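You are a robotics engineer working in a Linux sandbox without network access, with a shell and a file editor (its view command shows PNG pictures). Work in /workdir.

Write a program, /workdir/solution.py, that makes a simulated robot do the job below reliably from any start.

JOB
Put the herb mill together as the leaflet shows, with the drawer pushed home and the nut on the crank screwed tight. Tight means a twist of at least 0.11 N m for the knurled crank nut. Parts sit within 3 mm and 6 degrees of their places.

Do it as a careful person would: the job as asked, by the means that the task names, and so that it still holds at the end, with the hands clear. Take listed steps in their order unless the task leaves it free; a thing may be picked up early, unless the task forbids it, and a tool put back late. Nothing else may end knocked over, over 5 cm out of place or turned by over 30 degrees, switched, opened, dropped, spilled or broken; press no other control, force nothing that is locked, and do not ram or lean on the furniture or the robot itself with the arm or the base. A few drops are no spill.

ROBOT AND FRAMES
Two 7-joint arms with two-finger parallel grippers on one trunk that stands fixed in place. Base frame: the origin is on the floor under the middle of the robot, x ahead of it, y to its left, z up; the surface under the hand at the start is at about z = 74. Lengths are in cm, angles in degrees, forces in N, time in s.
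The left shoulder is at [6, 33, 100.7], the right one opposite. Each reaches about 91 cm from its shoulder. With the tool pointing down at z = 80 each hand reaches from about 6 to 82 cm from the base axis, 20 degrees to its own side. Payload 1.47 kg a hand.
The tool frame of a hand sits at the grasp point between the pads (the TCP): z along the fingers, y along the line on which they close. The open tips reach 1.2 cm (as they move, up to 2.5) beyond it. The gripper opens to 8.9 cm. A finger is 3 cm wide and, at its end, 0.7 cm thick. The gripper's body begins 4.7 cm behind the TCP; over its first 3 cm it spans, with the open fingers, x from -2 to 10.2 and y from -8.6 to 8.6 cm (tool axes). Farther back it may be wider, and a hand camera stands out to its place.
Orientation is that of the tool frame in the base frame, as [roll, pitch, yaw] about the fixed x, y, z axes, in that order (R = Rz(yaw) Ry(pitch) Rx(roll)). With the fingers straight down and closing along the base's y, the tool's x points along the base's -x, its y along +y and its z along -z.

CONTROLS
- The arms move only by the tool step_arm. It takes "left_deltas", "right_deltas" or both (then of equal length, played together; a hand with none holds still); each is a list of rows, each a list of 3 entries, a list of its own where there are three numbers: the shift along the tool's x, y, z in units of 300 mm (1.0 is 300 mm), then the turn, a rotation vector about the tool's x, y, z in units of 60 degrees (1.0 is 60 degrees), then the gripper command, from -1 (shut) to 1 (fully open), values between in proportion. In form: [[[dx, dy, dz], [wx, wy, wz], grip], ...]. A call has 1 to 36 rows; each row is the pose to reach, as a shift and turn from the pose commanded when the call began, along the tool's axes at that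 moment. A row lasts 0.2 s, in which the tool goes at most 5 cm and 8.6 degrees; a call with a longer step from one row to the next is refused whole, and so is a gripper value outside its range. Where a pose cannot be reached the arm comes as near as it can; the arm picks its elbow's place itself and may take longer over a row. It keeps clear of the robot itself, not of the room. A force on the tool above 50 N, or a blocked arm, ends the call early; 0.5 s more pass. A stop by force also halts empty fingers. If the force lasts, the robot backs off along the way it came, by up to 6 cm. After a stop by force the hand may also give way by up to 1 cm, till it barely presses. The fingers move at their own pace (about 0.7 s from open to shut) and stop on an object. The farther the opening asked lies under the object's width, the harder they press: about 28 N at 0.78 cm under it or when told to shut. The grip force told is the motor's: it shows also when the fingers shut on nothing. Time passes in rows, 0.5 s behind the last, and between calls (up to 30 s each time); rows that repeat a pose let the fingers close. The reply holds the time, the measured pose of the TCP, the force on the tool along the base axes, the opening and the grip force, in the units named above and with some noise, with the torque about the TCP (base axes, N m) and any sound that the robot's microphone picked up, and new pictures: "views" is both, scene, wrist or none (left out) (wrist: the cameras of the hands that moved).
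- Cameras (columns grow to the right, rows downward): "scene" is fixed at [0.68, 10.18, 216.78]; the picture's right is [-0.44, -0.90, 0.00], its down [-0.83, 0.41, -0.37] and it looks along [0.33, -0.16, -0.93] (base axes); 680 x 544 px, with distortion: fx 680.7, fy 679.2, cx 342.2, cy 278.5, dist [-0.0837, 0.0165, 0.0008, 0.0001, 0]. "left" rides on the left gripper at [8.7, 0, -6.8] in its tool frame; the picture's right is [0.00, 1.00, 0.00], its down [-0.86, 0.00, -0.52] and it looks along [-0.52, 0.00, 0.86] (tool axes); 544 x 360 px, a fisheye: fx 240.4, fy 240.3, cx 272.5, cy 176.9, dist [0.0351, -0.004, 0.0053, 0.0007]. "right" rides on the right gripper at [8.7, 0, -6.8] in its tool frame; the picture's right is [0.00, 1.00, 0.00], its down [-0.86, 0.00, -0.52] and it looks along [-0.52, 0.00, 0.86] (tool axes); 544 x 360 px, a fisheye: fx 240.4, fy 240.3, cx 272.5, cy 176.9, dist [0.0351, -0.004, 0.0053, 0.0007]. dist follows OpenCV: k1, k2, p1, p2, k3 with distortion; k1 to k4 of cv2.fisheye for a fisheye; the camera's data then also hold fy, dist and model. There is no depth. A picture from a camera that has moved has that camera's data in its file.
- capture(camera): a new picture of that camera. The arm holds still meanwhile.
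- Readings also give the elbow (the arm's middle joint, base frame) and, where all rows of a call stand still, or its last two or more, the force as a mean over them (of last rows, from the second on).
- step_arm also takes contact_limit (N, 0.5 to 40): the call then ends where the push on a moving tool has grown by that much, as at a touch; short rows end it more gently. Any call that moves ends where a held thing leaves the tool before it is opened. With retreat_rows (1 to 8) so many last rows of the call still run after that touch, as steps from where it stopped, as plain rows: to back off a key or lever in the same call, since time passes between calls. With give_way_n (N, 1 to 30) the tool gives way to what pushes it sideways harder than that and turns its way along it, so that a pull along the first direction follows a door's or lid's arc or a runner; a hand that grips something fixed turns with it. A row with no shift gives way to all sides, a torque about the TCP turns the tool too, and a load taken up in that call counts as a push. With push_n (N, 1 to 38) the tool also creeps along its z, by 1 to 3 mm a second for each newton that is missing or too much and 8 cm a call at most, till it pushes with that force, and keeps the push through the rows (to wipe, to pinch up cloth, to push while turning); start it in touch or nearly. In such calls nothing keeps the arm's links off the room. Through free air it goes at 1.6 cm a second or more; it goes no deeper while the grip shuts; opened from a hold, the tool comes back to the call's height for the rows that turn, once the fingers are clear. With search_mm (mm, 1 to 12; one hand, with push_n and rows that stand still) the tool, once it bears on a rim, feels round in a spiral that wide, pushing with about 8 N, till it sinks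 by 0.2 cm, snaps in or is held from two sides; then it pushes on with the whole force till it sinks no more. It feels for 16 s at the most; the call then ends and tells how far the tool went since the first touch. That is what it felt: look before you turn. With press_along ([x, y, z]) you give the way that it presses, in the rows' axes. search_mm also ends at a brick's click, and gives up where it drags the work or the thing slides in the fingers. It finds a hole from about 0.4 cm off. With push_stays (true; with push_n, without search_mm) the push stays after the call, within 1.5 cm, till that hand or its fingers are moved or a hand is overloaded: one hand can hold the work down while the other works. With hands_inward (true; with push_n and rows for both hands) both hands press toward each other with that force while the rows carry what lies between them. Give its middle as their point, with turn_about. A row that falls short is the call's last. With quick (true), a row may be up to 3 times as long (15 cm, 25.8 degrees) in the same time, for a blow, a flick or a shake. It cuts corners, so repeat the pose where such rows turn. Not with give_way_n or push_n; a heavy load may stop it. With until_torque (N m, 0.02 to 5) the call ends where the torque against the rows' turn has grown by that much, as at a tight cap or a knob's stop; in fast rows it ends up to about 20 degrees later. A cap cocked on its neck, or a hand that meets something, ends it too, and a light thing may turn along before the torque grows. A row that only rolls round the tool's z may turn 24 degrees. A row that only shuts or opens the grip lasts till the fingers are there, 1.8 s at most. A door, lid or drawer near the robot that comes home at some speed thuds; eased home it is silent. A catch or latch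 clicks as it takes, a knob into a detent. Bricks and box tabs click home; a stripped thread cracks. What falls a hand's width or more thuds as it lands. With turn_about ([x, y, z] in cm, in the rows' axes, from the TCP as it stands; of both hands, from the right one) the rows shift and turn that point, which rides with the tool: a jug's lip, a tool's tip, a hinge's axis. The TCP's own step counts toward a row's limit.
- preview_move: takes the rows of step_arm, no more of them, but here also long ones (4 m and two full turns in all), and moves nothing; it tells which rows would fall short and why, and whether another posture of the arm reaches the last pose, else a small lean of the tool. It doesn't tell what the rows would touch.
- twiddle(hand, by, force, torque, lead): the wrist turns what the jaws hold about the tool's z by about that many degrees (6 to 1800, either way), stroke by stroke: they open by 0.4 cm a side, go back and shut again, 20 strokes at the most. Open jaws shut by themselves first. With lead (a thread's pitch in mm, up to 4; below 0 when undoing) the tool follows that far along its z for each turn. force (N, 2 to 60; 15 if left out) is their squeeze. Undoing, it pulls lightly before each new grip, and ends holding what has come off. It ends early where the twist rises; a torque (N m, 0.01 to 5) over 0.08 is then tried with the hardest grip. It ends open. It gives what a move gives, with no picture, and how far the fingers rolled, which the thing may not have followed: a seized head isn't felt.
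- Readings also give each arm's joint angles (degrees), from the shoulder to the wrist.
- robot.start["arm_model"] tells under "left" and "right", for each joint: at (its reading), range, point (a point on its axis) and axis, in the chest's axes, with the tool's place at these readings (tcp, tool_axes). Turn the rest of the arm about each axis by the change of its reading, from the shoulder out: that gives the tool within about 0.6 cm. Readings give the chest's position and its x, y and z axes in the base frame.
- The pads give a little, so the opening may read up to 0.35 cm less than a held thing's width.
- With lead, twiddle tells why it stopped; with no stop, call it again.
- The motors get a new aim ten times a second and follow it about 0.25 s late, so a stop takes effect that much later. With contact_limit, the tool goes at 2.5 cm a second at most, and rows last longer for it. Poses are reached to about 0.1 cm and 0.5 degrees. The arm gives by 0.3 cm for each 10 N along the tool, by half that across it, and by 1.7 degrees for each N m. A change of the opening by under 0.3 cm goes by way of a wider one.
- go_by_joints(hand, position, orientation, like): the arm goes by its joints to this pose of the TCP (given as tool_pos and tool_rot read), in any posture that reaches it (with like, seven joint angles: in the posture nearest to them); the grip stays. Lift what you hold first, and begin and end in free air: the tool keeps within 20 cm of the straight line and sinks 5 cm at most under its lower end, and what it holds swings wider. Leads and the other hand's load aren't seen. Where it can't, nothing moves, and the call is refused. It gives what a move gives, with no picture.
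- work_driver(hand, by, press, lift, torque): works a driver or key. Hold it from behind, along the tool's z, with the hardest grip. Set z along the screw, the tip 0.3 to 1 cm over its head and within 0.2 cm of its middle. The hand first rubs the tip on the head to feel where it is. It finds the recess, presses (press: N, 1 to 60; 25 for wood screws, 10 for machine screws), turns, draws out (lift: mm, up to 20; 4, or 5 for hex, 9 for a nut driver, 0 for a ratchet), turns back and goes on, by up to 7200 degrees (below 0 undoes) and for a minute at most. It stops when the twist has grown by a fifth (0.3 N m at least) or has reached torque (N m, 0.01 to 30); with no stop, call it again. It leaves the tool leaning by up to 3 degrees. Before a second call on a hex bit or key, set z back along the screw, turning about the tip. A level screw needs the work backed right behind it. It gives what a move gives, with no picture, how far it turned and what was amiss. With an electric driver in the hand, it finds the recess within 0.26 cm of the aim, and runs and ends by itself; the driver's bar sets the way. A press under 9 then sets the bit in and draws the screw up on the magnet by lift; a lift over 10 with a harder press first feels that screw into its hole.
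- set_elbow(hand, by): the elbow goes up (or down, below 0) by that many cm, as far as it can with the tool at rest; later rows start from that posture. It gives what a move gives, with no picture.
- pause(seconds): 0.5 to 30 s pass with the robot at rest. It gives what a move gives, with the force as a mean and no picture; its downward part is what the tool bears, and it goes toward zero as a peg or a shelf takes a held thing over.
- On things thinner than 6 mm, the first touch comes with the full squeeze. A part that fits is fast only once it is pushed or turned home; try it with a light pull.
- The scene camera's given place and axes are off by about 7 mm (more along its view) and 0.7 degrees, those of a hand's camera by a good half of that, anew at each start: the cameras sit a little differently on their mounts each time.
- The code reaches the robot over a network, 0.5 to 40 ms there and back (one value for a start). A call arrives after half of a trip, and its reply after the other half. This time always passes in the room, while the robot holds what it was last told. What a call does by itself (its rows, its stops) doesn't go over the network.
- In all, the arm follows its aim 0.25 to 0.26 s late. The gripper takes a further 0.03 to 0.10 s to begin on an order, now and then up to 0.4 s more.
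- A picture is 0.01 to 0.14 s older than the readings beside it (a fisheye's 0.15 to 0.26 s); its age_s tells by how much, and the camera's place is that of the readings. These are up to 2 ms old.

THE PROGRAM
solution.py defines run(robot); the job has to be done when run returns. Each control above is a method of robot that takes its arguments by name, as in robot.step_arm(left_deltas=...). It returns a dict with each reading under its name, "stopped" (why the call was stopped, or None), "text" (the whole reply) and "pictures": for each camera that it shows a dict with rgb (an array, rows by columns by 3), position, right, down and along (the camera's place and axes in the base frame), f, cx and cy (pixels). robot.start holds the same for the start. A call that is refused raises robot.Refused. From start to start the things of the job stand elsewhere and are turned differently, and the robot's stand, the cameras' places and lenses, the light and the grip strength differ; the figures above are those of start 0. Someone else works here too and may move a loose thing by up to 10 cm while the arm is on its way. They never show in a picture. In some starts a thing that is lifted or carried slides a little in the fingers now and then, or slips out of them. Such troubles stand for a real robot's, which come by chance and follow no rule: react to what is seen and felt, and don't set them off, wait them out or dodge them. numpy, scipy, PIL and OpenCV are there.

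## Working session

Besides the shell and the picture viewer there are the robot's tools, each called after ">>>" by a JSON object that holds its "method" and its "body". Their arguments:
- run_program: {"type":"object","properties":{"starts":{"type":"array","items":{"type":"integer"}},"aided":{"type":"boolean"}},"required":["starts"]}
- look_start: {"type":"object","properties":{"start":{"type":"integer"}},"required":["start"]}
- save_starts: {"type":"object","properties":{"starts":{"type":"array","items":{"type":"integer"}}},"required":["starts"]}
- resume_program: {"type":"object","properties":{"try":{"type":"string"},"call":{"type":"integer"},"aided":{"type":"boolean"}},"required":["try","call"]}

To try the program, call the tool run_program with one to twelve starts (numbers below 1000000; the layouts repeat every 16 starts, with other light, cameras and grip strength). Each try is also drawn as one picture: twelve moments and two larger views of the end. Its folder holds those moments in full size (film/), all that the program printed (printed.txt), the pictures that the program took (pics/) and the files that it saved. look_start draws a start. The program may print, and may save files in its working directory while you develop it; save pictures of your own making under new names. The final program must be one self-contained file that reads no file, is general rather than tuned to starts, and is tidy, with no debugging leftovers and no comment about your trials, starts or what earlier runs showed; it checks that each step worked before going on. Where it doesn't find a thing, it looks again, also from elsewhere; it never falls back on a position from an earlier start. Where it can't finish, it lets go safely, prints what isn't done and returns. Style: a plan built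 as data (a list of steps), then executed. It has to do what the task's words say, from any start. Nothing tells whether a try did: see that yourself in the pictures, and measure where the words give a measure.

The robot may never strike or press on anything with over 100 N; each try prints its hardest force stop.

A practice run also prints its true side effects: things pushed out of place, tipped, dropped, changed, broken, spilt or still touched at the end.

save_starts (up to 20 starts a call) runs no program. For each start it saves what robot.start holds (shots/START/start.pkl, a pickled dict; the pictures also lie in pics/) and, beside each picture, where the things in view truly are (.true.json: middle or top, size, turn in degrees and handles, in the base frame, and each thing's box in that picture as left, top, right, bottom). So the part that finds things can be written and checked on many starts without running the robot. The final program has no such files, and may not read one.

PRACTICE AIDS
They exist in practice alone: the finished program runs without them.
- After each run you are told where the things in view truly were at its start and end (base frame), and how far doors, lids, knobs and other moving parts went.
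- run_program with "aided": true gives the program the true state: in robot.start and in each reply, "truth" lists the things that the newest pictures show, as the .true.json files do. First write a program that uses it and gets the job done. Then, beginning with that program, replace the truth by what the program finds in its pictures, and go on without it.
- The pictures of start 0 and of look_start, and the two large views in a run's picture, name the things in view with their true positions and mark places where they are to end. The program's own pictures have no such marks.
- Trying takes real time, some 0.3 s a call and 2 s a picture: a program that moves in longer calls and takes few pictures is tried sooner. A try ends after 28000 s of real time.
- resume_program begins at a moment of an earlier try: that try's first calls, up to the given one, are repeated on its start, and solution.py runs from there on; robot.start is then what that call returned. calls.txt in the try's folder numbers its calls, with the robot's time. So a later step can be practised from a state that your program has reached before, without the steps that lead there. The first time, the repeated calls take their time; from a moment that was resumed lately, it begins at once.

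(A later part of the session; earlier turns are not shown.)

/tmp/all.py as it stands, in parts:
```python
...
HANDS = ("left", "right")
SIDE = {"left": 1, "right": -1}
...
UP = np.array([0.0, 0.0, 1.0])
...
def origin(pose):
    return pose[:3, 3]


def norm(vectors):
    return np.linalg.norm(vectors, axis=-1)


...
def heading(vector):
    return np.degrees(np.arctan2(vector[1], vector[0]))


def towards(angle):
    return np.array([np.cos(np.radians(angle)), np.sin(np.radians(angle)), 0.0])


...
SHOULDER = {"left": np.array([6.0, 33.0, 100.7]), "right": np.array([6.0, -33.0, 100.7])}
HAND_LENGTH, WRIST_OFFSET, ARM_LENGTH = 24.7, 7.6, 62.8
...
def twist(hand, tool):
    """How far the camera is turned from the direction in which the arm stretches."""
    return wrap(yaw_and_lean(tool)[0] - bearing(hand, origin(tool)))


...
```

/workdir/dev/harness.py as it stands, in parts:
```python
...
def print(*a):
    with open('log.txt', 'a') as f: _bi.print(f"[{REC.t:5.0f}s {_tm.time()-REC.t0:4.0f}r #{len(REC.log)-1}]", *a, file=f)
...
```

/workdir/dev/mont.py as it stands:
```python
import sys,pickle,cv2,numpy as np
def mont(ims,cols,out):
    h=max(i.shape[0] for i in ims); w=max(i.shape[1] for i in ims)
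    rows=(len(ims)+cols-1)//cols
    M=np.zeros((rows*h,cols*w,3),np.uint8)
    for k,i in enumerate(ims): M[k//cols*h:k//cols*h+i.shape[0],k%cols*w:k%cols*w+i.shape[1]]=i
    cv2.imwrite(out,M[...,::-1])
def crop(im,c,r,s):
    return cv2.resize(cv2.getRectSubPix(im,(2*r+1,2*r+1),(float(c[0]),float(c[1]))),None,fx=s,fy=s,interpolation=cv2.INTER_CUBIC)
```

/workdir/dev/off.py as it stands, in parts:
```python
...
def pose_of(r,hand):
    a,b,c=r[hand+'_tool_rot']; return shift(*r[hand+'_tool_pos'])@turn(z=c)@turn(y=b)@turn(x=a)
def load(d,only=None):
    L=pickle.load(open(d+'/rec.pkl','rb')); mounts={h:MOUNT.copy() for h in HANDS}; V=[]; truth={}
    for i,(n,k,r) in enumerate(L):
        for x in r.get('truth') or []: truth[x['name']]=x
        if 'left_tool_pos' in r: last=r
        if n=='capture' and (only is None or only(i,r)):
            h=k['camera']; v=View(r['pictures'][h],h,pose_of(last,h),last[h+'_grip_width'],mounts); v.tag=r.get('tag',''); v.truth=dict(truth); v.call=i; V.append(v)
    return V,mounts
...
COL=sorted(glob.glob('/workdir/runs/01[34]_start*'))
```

View /workdir/start0/pics/000_scene.png

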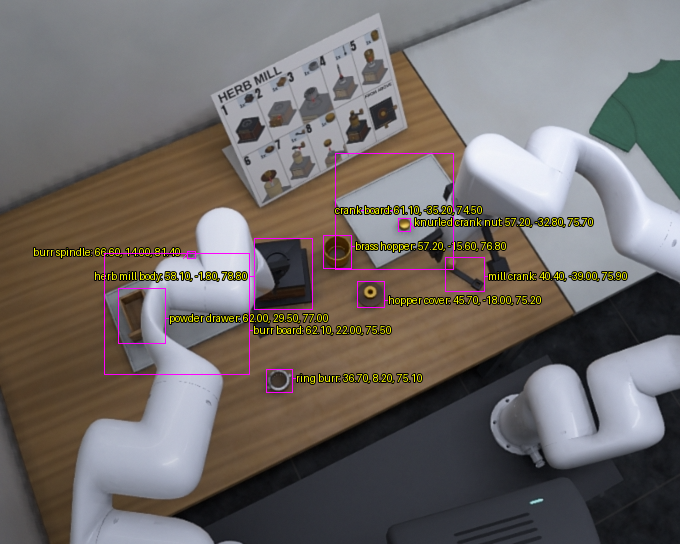

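```bash
cd /workdir/dev && cat > t6.py <<'EOF'
from off import *
def wrist_of(hand, tool):
    arm = origin(tool) - HAND_LENGTH * tool[:3, 2] - SHOULDER[hand]
    across = arm - (arm @ tool[:3, 2]) * tool[:3, 2]
    return arm - WRIST_OFFSET * across / norm(across)
def bend(hand,tool):
    w=wrist_of(hand,tool); d=norm(w)
    g=np.arccos(np.clip((d*d+35.1**2-29.8**2)/(2*d*35.1),-1,1)); e=np.arcsin(w[2]/d)-g-np.radians(12.8)
    below=np.sin(e)*towards(heading(w))-np.cos(e)*UP
    return np.degrees(np.arcsin(tool[:3,2]@below)),d
R=[]
for d in COL:
    L=pickle.load(open(d+'/rec.pkl','rb'))
    if d==COL[0]: print(L[0][2]['arm_model']['left']['range'])
    print(d[-7:],[np.r_[L[0][2][h+'_tool_pos'],L[0][2][h+'_joint angles']].round().astype(int).tolist() for h in HANDS])
    for n,k,r in L:
        if n=='step_arm':
            for h in HANDS:
                if h+'_deltas' in k:
                    T=pose_of(r,h); R.append([*bend(h,T),*r[h+'_joint angles'],twist(h,T)*SIDE[h],'out of reach' in r['text']])
R=np.array(R); good=(abs(R[:,4])<25)&(abs(R[:,6])<25)
print(len(R),good.sum()); e=np.degrees(np.arcsin(np.sin(np.radians(R[good,7]))))-R[good,0]; print('j6 err',e.mean(),e.std(),abs(e).max())
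print(R[np.argsort(R[:,1])[:12]].round()); print(R[R[:,-1]>0].round()); print(R[np.argsort(R[:,0])[:25]].round())
EOF
python3 t6.py; grep -rhoE "(slip|left the|leaves|dropp|thud)[^;\"']*" ../runs/*/log.txt ../runs/*/printed.txt 2>/dev/null | sort | uniq -c | head -20
```

```text
[[-175.0, 175.0], [-116.0, 118.0], [-175.0, 175.0], [-3.0, 181.0], [-175.0, 175.0], [-95.0, 178.0], [-175.0, 175.0]]
start16 [[38, 7, 111, 34, -12, 4, 107, 1, 85, -142], [44, -31, 103, -65, -38, 53, 125, 30, 81, 156]]
start17 [[36, 16, 111, 61, -29, -23, 118, -11, 89, -139], [40, -22, 110, 79, -35, -43, 115, -23, 92, -140]]
start18 [[37, 14, 111, 63, -24, -23, 114, -9, 88, -138], [43, -16, 106, 84, -22, -50, 115, -17, 80, -141]]
start19 [[42, 20, 106, 38, -21, -15, 121, -5, 79, -155], [35, -18, 111, 63, -32, -25, 119, -13, 90, -138]]
start20 [[46, 7, 104, 29, -1, 4, 106, 0, 74, -147], [35, -36, 112, -60, -45, 32, 122, 22, 98, 146]]
start21 [[34, 19, 113, 58, -34, -22, 118, -12, 94, -140], [37, -14, 110, 59, -24, -21, 117, -8, 85, -140]]
start22 [[37, 14, 108, 61, -26, -23, 121, -10, 83, -138], [43, -23, 105, 92, -43, -56, 120, -35, 88, -134]]
start23 [[43, 18, 103, 39, -16, -15, 123, -4, 72, -154], [43, -17, 107, 85, -24, -49, 113, -18, 83, -140]]
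start25 [[39, 7, 106, 34, -12, 5, 114, 1, 77, -142], [41, -32, 105, 61, -38, -44, 126, -25, 84, -153]]
start26 [[34, 20, 113, 73, -40, -30, 119, -18, 96, -133], [38, -8, 111, 36, -12, 1, 106, 0, 86, -142]]
start27 [[38, 10, 110, 50, -16, -12, 111, -3, 85, -141], [36, -29, 112, 75, -49, -38, 119, -28, 101, -138]]
start28 [[45, 11, 102, 28, -6, 2, 114, 0, 72, -150], [42, -19, 107, 82, -28, -47, 116, -21, 85, -139]]
start29 [[38, 26, 110, 83, -48, -43, 120, -31, 97, -134], [38, -11, 107, 56, -20, -18, 119, -6, 80, -140]]
start30 [[39, 25, 110, 83, -46, -44, 119, -30, 96, -134], [48, -12, 102, 23, -2, 4, 110, 0, 71, -153]]
start31 [[45, 22, 103, 74, -23, -49, 121, -18, 75, -148], [37, -13, 111, 56, -22, -18, 113, -7, 88, -140]]
start72 [[38, 27, 112, 84, -49, -42, 116, -31, 103, -134], [37, -12, 107, 58, -22, -20, 120, -7, 81, -140]]
496 175
j6 err 0.9570927981124675 0.9447044000237091 4.187977260270955
[[  35.   10.   54. -115.  -62.  181.  -85.   94.   45.    0.    0.]
 [  28.   10.   54. -116.  -67.  181.  -90.   94.   45.    0.    0.]
 [  19.   12.   49.  -62.  -43.  180.  -65.   34.   38.   -0.    0.]
 [  18.   13.   21.  -61.  -47.  176.  -68.   38.   42.   -0.    0.]
 [ -16.   14.  166.   59. -116.  170.  107.   34.  -69.   -0.    0.]
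 [  18.   15.   52.  -59.  -46.  173.  -66.   38.   43.   -0.    0.]
 [  11.   15.   25.  -42.  -30.  175.  -51.   17.   34.    0.    0.]
 [  14.   15.    4.  -52.  -45.  173.  -67.   31.   44.    0.    0.]
 [   9.   15.   53.  -57.  -58.  170.  -80.   40.   52.   -0.    0.]
 [   6.   17.   28.  -32.   22.  172.   39.    9.  -26.    0.    0.]
 [  12.   17.   85.  -76.  -64.  166.  -86.   62.   54.   -0.    0.]
 [   7.   19.   34.  -35.  -47.  164.  -65.   20.   46.    0.    0.]]
[[  54.   50.  176.  -77. -104.   24.  108.  -96. -165.    0.    1.]
 [  57.   50.  169.  -73. -117.   22.  122.  -96. -168.    0.    1.]
 [  42.   40. -155.  -26.  170.   88. -175.  -56. -176.    8.    1.]
 [  38.   38. -118.  -79.   74.  102.  -95.  -95.  175.   51.    1.]]
[[ -21.   21.  110.  -59.  -78.  155. -113.   42.   73.    0.    0.]
 [ -21.   21.   58.  -14.  -53.  146. -133.    2.  119.    0.    0.]
 [ -20.   22.   48.   -9.   -5.  164.    6.  -20.   -5.    0.    0.]
 [ -20.   26.   18.   -2.   -0.  157.   -1.  -20.    1.   -0.    0.]
 [ -19.   27.   47.    0.    3.  154.    0.  -19.   -0.    0.    0.]
 [ -19.   27.  138.  -23.  -88.  146.   64.  -32.  -66.   -0.    0.]
 [ -19.   29.   19.    2.   -1.  151.   -1.  -18.    1.    0.    0.]
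 [ -18.   30.   16.    5.   24.  148.   10.  -18.   -9.    0.    0.]
 [ -18.   31.    3.    7.   30.  146.   18.  -18.  -16.    0.    0.]
 [ -17.   32.  164.  -12. -140.  126. -122.   -0.  110.    0.    0.]
 [ -17.   31.   -3.    9.   41.  144.   30.  -18.  -28.   -0.    0.]
 [ -16.   14.  166.   59. -116.  170.  107.   34.  -69.   -0.    0.]
 [ -16.   33.   45.   10.  -14.  141.  -15.  -16.   14.    0.    0.]
 [ -16.   33.   40.    9.   -8.  142.   -7.  -16.    6.   -0.    0.]
 [ -16.   34.  130.  -56.  -94.  129. -112.   39.   71.    0.    0.]
 [ -16.   35.   44.   12.  -12.  138.  -17.  -16.   16.    0.    0.]
 [ -15.   34.   21.   11.   14.  139.   18.  -16.  -16.    0.    0.]
 [ -15.   36.  150.  -21. -133.  122. -106.    6.   89.    0.    0.]
 [ -14.   37.  160.  -20. -145.  120. -103.    2.   89.   -0.    0.]
 [ -13.   38.  145.  -24. -135.  119. -101.    7.   84.    0.    0.]
 [ -12.   39.  148.  -26. -136.  117.  -98.    8.   80.   -0.    0.]
 [ -12.   39.   12.   18.    2.  128.    7.  -12.   -6.    0.    0.]
 [ -10.   42.   46.   23.    4.  119.   43.   -9.  -39.    0.    0.]
 [ -10.   42.   34.   23.   -4.  120.  -22.   -9.   20.    0.    0.]
 [  -9.   42.  140.  -56. -103.  114. -106.   37.   66.   -0.    0.]]
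      7 left the tool
      1 thud
```

```bash
cd /workdir/dev && python3 - <<'EOF'
import pickle,json,glob
L=pickle.load(open('/workdir/runs/013_start21/rec.pkl','rb'))
print(L[1][2]['text']); print(L[1][2].keys()); print(L[2][2].keys())
names={}
for n,k,r in L:
    for t in r.get('truth') or []: names[t['name']]=t
for k,v in names.items(): print(v)
EOF
ls ../runs; grep -h -A3 -E "twiddle" ../runs/012_start40/log.txt | cut -c1-600 | head -30; grep -h -E "^(pull|roll|down|left|block|stroke)" ../runs/012_start40/log.txt | cut -c1-330 | tail -32
```

```text
time: 5.8
left_tool_pos: [41.15, 43.04, 99.71]
left_tool_rot: [-179.8, -30.9, -0.1]
left_ft_force: [0.2, 0.3, 0.2]
left_ft_torque: [0.0, -0.01, 0.03]
left_grip_width: 8.87
left_gripper_force: 0.1
left_joint angles: [-3.0, -45.1, -17.0, 159.7, -4.8, 34.4, -15.2]
left_elbow: [-11.38, 33.76, 125.06]
right_tool_pos: [41.08, -43.14, 99.6]
right_tool_rot: [179.9, -30.9, 0.1]
right_ft_force: [0.2, 0.4, -0.5]
right_ft_torque: [-0.01, 0.0, 0.0]
right_grip_width: 8.89
right_gripper_force: 0.0
right_joint angles: [-2.7, -45.2, -17.7, 159.9, -5.4, 34.3, -15.0]
right_elbow: [-11.2, -33.64, 124.68]
left joints allow a turn about the tool's z of: [200.0, -240.0]
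right joints allow a turn about the tool's z of: [240.0, -200.0]
chest position: [0.01, -0.0, 100.71]
chest axes: [[1.0, 0.0, 0.0], [0.0, 1.0, 0.0], [0.0, 0.0, 1.0]]
dict_keys(['stopped', 'text', 'time', 'left_tool_pos', 'left_tool_rot', 'left_ft_force', 'left_ft_torque', 'left_grip_width', 'left_gripper_force', 'left_joint angles', 'left_elbow', 'right_tool_pos', 'right_tool_rot', 'right_ft_force', 'right_ft_torque', 'right_grip_width', 'right_gripper_force', 'right_joint angles', 'right_elbow', "left joints allow a turn about the tool's z of", "right joints allow a turn about the tool's z of", 'chest position', 'chest axes', 'truth', 'pictures'])
dict_keys(['stopped', 'text', 'taken', 'truth', 'pictures', 'tag'])
{'name': 'herb mill body', 'centre': [61.2, 15.0, 78.8], 'size': [13.2, 13.2, 9.7], 'yaw': -101.0, 'tilt': 0, 'foot_top_z': [74.0, 83.7]}
{'name': 'powder drawer', 'centre': [69.6, 51.0, 77.0], 'size': [7.2, 12.2, 4.4], 'yaw': -93.0, 'tilt': 0, 'foot_top_z': [74.8, 79.2]}
{'name': 'ring burr', 'centre': [74.4, 8.9, 75.1], 'size': [5.7, 4.5, 2.2], 'yaw': 103.0, 'tilt': 0, 'foot_top_z': [74.0, 76.2]}
{'name': 'burr spindle', 'centre': [73.3, 35.3, 81.4], 'size': [2.9, 2.9, 12.9], 'yaw': -93.0, 'tilt': 0, 'foot_top_z': [75.0, 87.9]}
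{'name': 'brass hopper', 'centre': [68.4, -15.1, 77.6], 'size': [5.9, 5.9, 5.6], 'yaw': -77.0, 'tilt': 0, 'foot_top_z': [74.8, 80.4]}
{'name': 'hopper cover', 'centre': [71.9, 0.5, 75.2], 'size': [5.9, 5.9, 2.4], 'yaw': -5.0, 'tilt': 0, 'foot_top_z': [74.0, 76.4]}
{'name': 'mill crank', 'centre': [44.1, -0.6, 75.9], 'size': [9.6, 2.4, 3.8], 'yaw': -5.0, 'tilt': 0, 'foot_top_z': [74.0, 77.8]}
{'name': 'knurled crank nut', 'centre': [71.1, -29.3, 75.7], 'size': [2.8, 2.8, 1.8], 'yaw': -85.0, 'tilt': 0, 'foot_top_z': [74.8, 76.6]}
{'name': 'crank board', 'centre': [63.2, -18.6, 74.5], 'size': [27.0, 20.0, 1.1], 'yaw': -87.0, 'tilt': 0, 'foot_top_z': [74.0, 75.1]}
{'name': 'burr board', 'centre': [69.3, 43.5, 75.5], 'size': [27.0, 20.0, 3.0], 'yaw': -93.0, 'tilt': 0, 'foot_top_z': [74.0, 77.0]}
{'name': 'mill leaflet', 'centre': [93.3, -6.9, 87.3], 'size': [42.0, 19.3, 26.5], 'yaw': -95.0, 'tilt': 0, 'foot_top_z': [74.0, 100.5]}
002_start2
003_start2
004_start12
005_start12
006_start3
007_start8
008_start1
008_start14
008_start8
009_start0
009_start1
009_start10
009_start11
009_start13
009_start14
009_start2
009_start4
009_start5
009_start6
009_start7
009_start9
010_start8
012_start24
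012_start40
012_start56
012_start8
013_start16
013_start17
013_start18
013_start19
013_start20
013_start21
013_start22
013_start23
014_start25
014_start26
014_start27
014_start28
014_start29
014_start30
014_start31
014_start72
twiddle: t=300.4 p=[42.6  10.4  95.73] e=[-0.07  0.06 -0.05] rot=[180.0, 0.0, -80.1] F=[-0.7, 0.5, 0.4] T=[0.01, 0.01, 0.01] w=4.21 gf=0.1 ['fingers rolled: 8.0', 'strokes: 2', 'stopped: the twist at the wrist rose to the torque asked for']
   left F [-0.7, -0.8, 0.2] j7 126.8
   truth knurled crank nut [42.6, 10.3, 93.6] 62.0 0 [92.7, 94.6]
   truth mill crank [40.3, 13.1, 93.6] 130.0 0 [91.7, 95.5]
down: t=68.3 p=[42.65 10.25 86.1 ] e=[0. 0. 0.] rot=[179.2, -0.1, -112.4] F=[0.3, 0.2, 0.3] T=[0.02, -0.05, 0.0] w=4.53 gf=27.7 ['stopped in row 6 (left hand): the force on the tool changed by as much as was asked']
down: t=86.0 p=[42.47 10.32 92.26] e=[0. 0. 0.] rot=[-180.0, -0.5, -21.8] F=[0.9, 0.9, -0.5] T=[0.02, -0.02, -0.02] w=1.19 gf=28.3 ['stopped in row 13 (left hand): the force on the tool changed by as much as was asked']
down: t=103.5 p=[42.67 10.27 89.6 ] e=[0. 0. 0.] rot=[-179.8, -0.1, -24.2] F=[-0.1, 1.0, 0.2] T=[0.0, 0.0, 0.0] w=5.97 gf=28.2 ['stopped in row 7 (left hand): the force on the tool changed by as much as was asked']
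down: t=123.8 p=[42.75 10.34 93.07] e=[0. 0. 0.] rot=[-179.6, -0.5, 21.3] F=[0.8, -1.3, 0.8] T=[-0.04, -0.03, 0.01] w=2.55 gf=27.6 ['stopped in row 18 (right hand): the force on the tool changed by as much as was asked']
down: t=140.9 p=[42.63 10.2  94.43] e=[0. 0. 0.] rot=[179.9, -0.4, 67.4] F=[-0.1, 0.2, -0.1] T=[0.03, -0.01, -0.03] w=2.17 gf=27.9 ['stopped in row 11 (right hand): the force on the tool changed by as much as was asked']
down: t=175.2 p=[42.55 10.32 96.61] e=[0. 0. 0.] rot=[180.0, 0.2, 100.1] F=[0.1, 0.4, -1.0] T=[0.05, 0.05, -0.02] w=2.75 gf=27.8 ['stopped in row 6 (right hand): the force on the tool changed by as much as was asked']
left [-0.05 -0.01  0.91]
block near: t=180.5 p=[37.38 29.32 96.51] e=[-0.08 -0.15  0.05] rot=[179.2, 70.0, 104.0] F=[0.2, -0.3, -0.3] T=[-0.02, -0.01, -0.03] w=0.0 gf=20.4 []
block: t=185.8 p=[40.37 17.68 94.5 ] e=[-0.2  -0.2   0.04] rot=[179.2, 70.0, 104.0] F=[0.8, -0.8, -0.5] T=[0.01, -0.01, -0.03] w=0.0 gf=21.1 []
roll: t=188.6 p=[42.58 10.31 96.58] e=[0. 0. 0.] rot=[180.0, 0.2, 14.9] F=[0.2, 0.8, 3.6] T=[0.13, -0.05, 0.01] w=2.75 gf=28.1 []
roll: t=191.3 p=[42.59 10.36 96.56] e=[0. 0. 0.] rot=[-180.0, 0.0, -70.2] F=[0.8, -0.6, 1.7] T=[0.04, -0.17, 0.02] w=2.75 gf=28.0 []
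pull: t=192.6 p=[42.54 10.35 96.56] e=[0. 0. 0.] rot=[-180.0, -0.1, -70.0] F=[0.8, -0.6, 0.1] T=[0.01, -0.04, -0.03] w=2.75 gf=27.6 ['stopped in row 4 (right hand): the force on the tool changed by as much as was asked']
stroke: t=200.8 p=[42.55 10.39 96.51] e=[-0.04  0.03  0.  ] rot=[-179.8, 0.2, -70.0] F=[-0.1, -1.3, -0.4] T=[-0.01, -0.06, 0.01] w=2.83 gf=28.3 []
stroke: t=200.8 p=[42.55 10.39 96.51] e=[-0.04  0.03  0.  ] rot=[-179.8, 0.2, -70.0] F=[-0.1, -1.3, -0.4] T=[-0.01, -0.06, 0.01] w=2.83 gf=28.3 []
stroke: t=208.1 p=[42.56 10.4  96.37] e=[-0.03  0.04 -0.09] rot=[-179.9, 0.2, -70.1] F=[0.1, 0.4, -0.2] T=[0.03, -0.15, 0.0] w=2.77 gf=28.0 []
stroke: t=215.2 p=[42.59 10.33 96.41] e=[ 0.   -0.03  0.  ] rot=[-179.9, 0.3, -70.2] F=[0.2, -0.4, 0.6] T=[-0.01, -0.01, 0.01] w=2.77 gf=28.3 []
stroke: t=222.3 p=[42.55 10.37 96.38] e=[-0.04  0.01  0.02] rot=[-179.9, 0.5, -70.2] F=[0.4, -1.6, 2.0] T=[-0.05, -0.05, 0.05] w=2.77 gf=27.7 []
stroke: t=222.3 p=[42.55 10.37 96.38] e=[-0.04  0.01  0.02] rot=[-179.9, 0.5, -70.2] F=[0.4, -1.6, 2.0] T=[-0.05, -0.05, 0.05] w=2.77 gf=27.7 []
stroke: t=229.7 p=[42.61 10.35 96.26] e=[ 0.02 -0.01 -0.05] rot=[-179.9, 0.2, -70.2] F=[-0.9, -0.6, 0.9] T=[-0.01, -0.06, 0.05] w=2.74 gf=27.8 []
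stroke: t=236.8 p=[42.57 10.32 96.19] e=[-0.02 -0.04 -0.07] rot=[-179.9, 0.3, -69.8] F=[-0.3, -0.5, 0.0] T=[0.0, -0.02, -0.02] w=2.76 gf=27.4 []
stroke: t=244.0 p=[42.59 10.3  96.16] e=[ 0.   -0.06 -0.05] rot=[-179.9, 0.5, -70.2] F=[-0.6, -0.3, 2.8] T=[-0.06, -0.04, 0.02] w=2.8 gf=27.8 []
stroke: t=244.0 p=[42.59 10.3  96.16] e=[ 0.   -0.06 -0.05] rot=[-179.9, 0.5, -70.2] F=[-0.6, -0.3, 2.8] T=[-0.06, -0.04, 0.02] w=2.8 gf=27.8 []
stroke: t=251.2 p=[42.58 10.33 96.09] e=[-0.01 -0.03 -0.07] rot=[-179.9, 0.3, -70.1] F=[-0.1, -0.8, 0.2] T=[0.02, -0.03, -0.01] w=2.75 gf=28.2 []
stroke: t=258.3 p=[42.58 10.32 95.97] e=[-0.01 -0.04 -0.14] rot=[-179.8, 0.2, -70.0] F=[0.1, 0.2, -0.1] T=[-0.03, -0.05, 0.01] w=2.75 gf=27.5 []
stroke: t=265.4 p=[42.59 10.35 95.98] e=[ 0.   -0.01 -0.08] rot=[-179.8, 0.3, -70.1] F=[-0.9, -1.5, 2.9] T=[-0.08, 0.02, 0.0] w=2.79 gf=28.0 []
stroke: t=265.4 p=[42.59 10.35 95.98] e=[ 0.   -0.01 -0.08] rot=[-179.8, 0.3, -70.1] F=[-0.9, -1.5, 2.9] T=[-0.08, 0.02, 0.0] w=2.79 gf=28.0 []
stroke: t=272.6 p=[42.6  10.34 95.89] e=[ 0.01 -0.02 -0.12] rot=[180.0, 0.3, -70.3] F=[0.8, 0.7, 0.0] T=[0.01, -0.07, 0.0] w=2.75 gf=27.5 []
stroke: t=280.5 p=[42.6  10.38 95.75] e=[ 0.01  0.02 -0.21] rot=[180.0, 0.1, -69.9] F=[1.3, -0.9, 0.1] T=[-0.06, -0.11, 0.03] w=2.77 gf=27.7 []
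stroke: t=288.8 p=[42.67 10.34 95.78] e=[0. 0. 0.] rot=[179.9, 0.1, -67.5] F=[0.6, 0.7, -0.4] T=[-0.03, -0.05, 0.01] w=2.8 gf=28.1 ['stopped in row 4 (right hand): the torque grew by the amount asked']
stroke: t=288.8 p=[42.67 10.34 95.78] e=[0. 0. 0.] rot=[179.9, 0.1, -67.5] F=[0.6, 0.7, -0.4] T=[-0.03, -0.05, 0.01] w=2.8 gf=28.1 ['stopped in row 4 (right hand): the torque grew by the amount asked']
```

```bash
cd /workdir && grep -rh -B2 -A2 "left the tool" runs/*/log.txt runs/*/printed.txt | cut -c1-420 | head -40; grep -rh "thud" runs/*/log.txt runs/*/printed.txt | cut -c1-300; grep -rh "out of reach" runs/*/log.txt runs/*/printed.txt | cut -c1-500 | head -3; grep -h -A3 -E "^(deep|home)" runs/012_start{8,40}/log.txt | cut -c1-300
```

```text
   !! ['right hand out of reach, approached as far as the arm can: row 19 (row 19: the arm is stretched; short by 0.8 cm and 0.0 degrees)']
shut knurled crank nut: t=164.8 p=[73.58 -6.83 78.27] e=[0.11 0.01 0.33] rot=[179.8, 0.0, 36.1] F=[0.3, 0.4, 5.0] T=[-0.01, -0.02, -0.03] w=0.01 gf=22.0 []
   !! ['right hand out of reach, approached as far as the arm can: row 2 (row 2: the arm is stretched; short by 2.0 cm and 0.0 degrees)', 'stopped in row 3 (right hand): the held thing left the tool; the commanded pose is now the measured one']
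over knurled crank nut: t=165.8 p=[73.74 -6.74 81.7 ] e=[0. 0. 0.] rot=[179.5, -0.9, 36.0] F=[0.6, 0.6, 4.2] T=[-0.04, 0.12, -0.04] w=0.01 gf=19.4 ['right hand out of reach, approached as far as the arm can: row 2 (row 2: the arm is stretched; short by 2.0 cm and 0.0 degrees)', 'stopped in row 3 (right hand): the held thing left the tool']
   truth knurled crank nut [73.8, -6.7, 74.9] -72.0 0 [74.0, 75.8]
down: t=186.7 p=[43.32  9.62 95.33] e=[0. 0. 0.] rot=[179.5, 0.1, 35.8] F=[1.9, -1.2, 0.7] T=[-0.01, 0.02, 0.01] w=0.01 gf=18.7 ['stopped in row 24 (right hand): the force on the tool changed by as much as was asked']
--
drag: t=34.6 p=[70.35 -1.97 84.58] e=[0.93 0.08 0.98] rot=[-179.5, -25.8, 3.6] F=[18.6, 5.3, 4.4] T=[0.12, -0.24, -0.14] w=6.17 gf=6.1 []
   truth herb mill body [64.8, -2.4, 78.8] -130.0 0 [74.0, 83.7]
back: t=35.6 p=[70.84 -1.79 83.92] e=[0. 0. 0.] rot=[179.8, -24.5, 4.0] F=[1.6, -0.6, -0.8] T=[0.02, 0.01, 0.02] w=6.02 gf=0.1 ['stopped in row 1 (right hand): the held thing left the tool']
   truth herb mill body [64.8, -2.4, 78.8] -130.0 0 [74.0, 83.7]
wall 20:15:28
--
drag: t=31.4 p=[67.28 -6.64 84.46] e=[ 0.94 -0.04  0.86] rot=[179.9, -25.6, 25.1] F=[16.2, 2.6, 4.0] T=[0.08, -0.17, 0.12] w=6.18 gf=5.4 []
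   truth herb mill body [62.2, -9.0, 78.8] -111.0 0 [74.0, 83.7]
back: t=32.5 p=[67.73 -6.43 83.68] e=[0. 0. 0.] rot=[179.7, -24.2, 25.3] F=[4.9, 0.6, -2.8] T=[0.09, -0.1, 0.01] w=5.92 gf=0.1 ['stopped in row 1 (right hand): the held thing left the tool']
   truth herb mill body [62.2, -9.0, 78.8] -111.0 0 [74.0, 83.7]
wall 20:15:26
--
drag: t=32.1 p=[72.08 12.73 84.83] e=[1.12 0.08 1.23] rot=[-179.9, -26.0, -15.8] F=[20.2, -3.7, 3.4] T=[-0.17, -0.32, 0.03] w=6.15 gf=6.8 []
   truth herb mill body [66.8, 14.2, 78.8] -149.0 0 [74.0, 83.7]
back: t=33.2 p=[72.58 12.54 83.91] e=[0. 0. 0.] rot=[-179.5, -24.2, -16.3] F=[0.2, 0.4, 0.9] T=[0.0, -0.04, -0.01] w=6.22 gf=0.2 ['stopped in row 1 (left hand): the held thing left the tool']
   truth herb mill body [66.8, 14.2, 78.8] -149.0 0 [74.0, 83.7]
wall 20:16:19
--
touch plate: t=101.3 p=[45.08 -0.25 85.01] e=[0. 0. 0.] rot=[180.0, 0.0, -58.2] F=[0.6, 0.2, -0.3] T=[-0.01, -0.02, -0.03] w=6.49 gf=0.1 q=[20.8, 17.5, 20.7, 116.3, -8.3, 47.5, -11.9] ["left joints allow a turn about the tool's z of: [190.0, -200.0]", "stopped in row 32 (left hand): the force on the tool changed by as much as was asked; the commanded pose now lies on the row's line, as far along as the tool got"] sto
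grip collar: t=103.3 p=[44.92 -0.34 85.34] e=[-0.16 -0.09  0.03] rot=[179.9, 0.1, -58.1] F=[-2.9, 0.1, -0.1] T=[0.13, -0.22, 0.31] w=5.59 gf=28.2 q=[20.9, 17.2, 20.8, 116.1, -8.0, 48.2, -11.8] ["left joints allow a turn about the tool's z of: [190.0, -200.0]"] 
lift: t=105.6 p=[45.08 -0.24 86.66] e=[0. 0. 0.] rot=[179.9, 0.1, -57.9] F=[-0.4, 0.2, -0.2] T=[-0.01, 0.0, 0.0] w=0.0 gf=20.4 q=[20.6, 16.0, 21.0, 115.3, -7.3, 50.0, -12.4] ["left joints allow a turn about the tool's z of: [190.0, -190.0]", 'stopped in row 9 (left hand): the held thing left the tool; the commanded pose is now the measured one'] stopped in row 9 (left hand): the held thing left the tool; the commande
   truth herb mill body [45.0, -0.4, 78.8] -58.0 0 [74.0, 83.7]
carry: t=109.4 p=[39.17  5.71 86.61] e=[ 0.09 -0.05 -0.05] rot=[-180.0, 0.0, -8.0] F=[0.4, -0.9, 0.7] T=[0.0, -0.01, 0.02] w=0.0 gf=20.1 q=[21.6, 0.7, 17.9, 134.1, -0.2, 45.2, 31.7] ["left joints allow a turn about the tool's z of: [200.0, -140.0]"] 
twiddle: t=444.4 p=[42.84 10.39 97.3 ] e=[-0.01 -0.02 -0.15] rot=[-179.6, 0.2, 75.9] F=[0.2, -0.5, 0.0] T=[0.02, -0.01, -0.02] w=0.0 gf=22.1 ['heard: thud', 'fingers rolled: 150.0', 'strokes: 2', 'stopped: the grip shut on nothing']
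   !! ['left hand out of reach, approached as far as the arm can: row 6 (row 6: the arm is stretched; short by 0.9 cm and 2.0 degrees)']
   !! ['right hand out of reach, approached as far as the arm can: row 6 (row 6: the arm is stretched; short by 0.5 cm and 1.0 degrees)']
   !! ['right hand out of reach, approached as far as the arm can: row 8 (row 8: the arm is stretched; short by 3.7 cm and 5.0 degrees)']
deep: t=39.0 p=[35.92 13.02 79.89] e=[0. 0. 0.] rot=[-179.9, 0.0, 158.2] F=[0.6, 0.3, 0.6] T=[0.0, -0.03, 0.0] w=5.59 gf=27.4 []
   at [-0.02  5.13 -0.06]
   truth powder drawer [36.9, 12.6, 78.4] -112.0 0 [76.2, 80.6]
   truth herb mill body [42.6, 10.3, 78.8] -112.0 0 [74.0, 83.7]
--
home: t=48.0 p=[34.31 13.6  80.15] e=[0. 0. 0.] rot=[179.9, 0.2, 157.7] F=[-0.4, -0.2, 0.7] T=[-0.02, 0.03, 0.01] w=1.95 gf=27.5 ['stopped in row 16 (left hand): the force on the tool changed by as much as was asked']
[ 0.05 -8.92  6.15] -8.700000000000001
home: t=49.0 p=[34.3  13.6  80.14] e=[0. 0. 0.] rot=[179.9, 0.1, 157.6] F=[-0.6, -0.3, -1.0] T=[0.05, 0.08, -0.05] w=1.95 gf=27.8 ['stopped in row 3 (left hand): the force on the tool changed by as much as was asked']
[ 0.05 -8.93  6.14] -8.700000000000001
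   truth powder drawer [40.4, 11.1, 78.4] -112.0 0 [76.2, 80.6]
   truth powder drawer [40.4, 11.1, 78.4] -112.0 0 [76.2, 80.6]
--
deep: t=39.8 p=[35.82 13.06 79.96] e=[0. 0. 0.] rot=[179.9, 0.0, 158.2] F=[-0.2, 0.6, -0.8] T=[0.01, 0.0, -0.02] w=5.61 gf=27.5 []
   at [-0.02  5.14 -0.02]
   truth powder drawer [36.9, 12.6, 78.5] -112.0 0 [76.2, 80.7]
   truth herb mill body [42.6, 10.3, 78.8] -112.0 0 [74.0, 83.7]
--
home: t=46.7 p=[31.5  14.9  80.01] e=[0. 0. 0.] rot=[179.8, 0.0, 158.2] F=[-0.6, 0.8, 1.8] T=[-0.01, -0.05, 0.02] w=2.0 gf=27.5 ['stopped in row 4 (left hand): the force on the tool changed by as much as was asked']
[ -0.11 -12.01   6.01] -8.700000000000001
home: t=47.8 p=[31.62 14.8  80.  ] e=[0. 0. 0.] rot=[179.8, 0.2, 158.2] F=[1.0, -1.1, 3.0] T=[-0.02, -0.05, 0.01] w=2.0 gf=28.1 ['stopped in row 3 (left hand): the force on the tool changed by as much as was asked']
[ -0.06 -11.87   6.  ] -8.700000000000001
   truth powder drawer [37.5, 12.4, 78.4] -112.0 2 [76.0, 80.8]
   truth powder drawer [37.5, 12.4, 78.4] -112.0 2 [76.0, 80.8]
```

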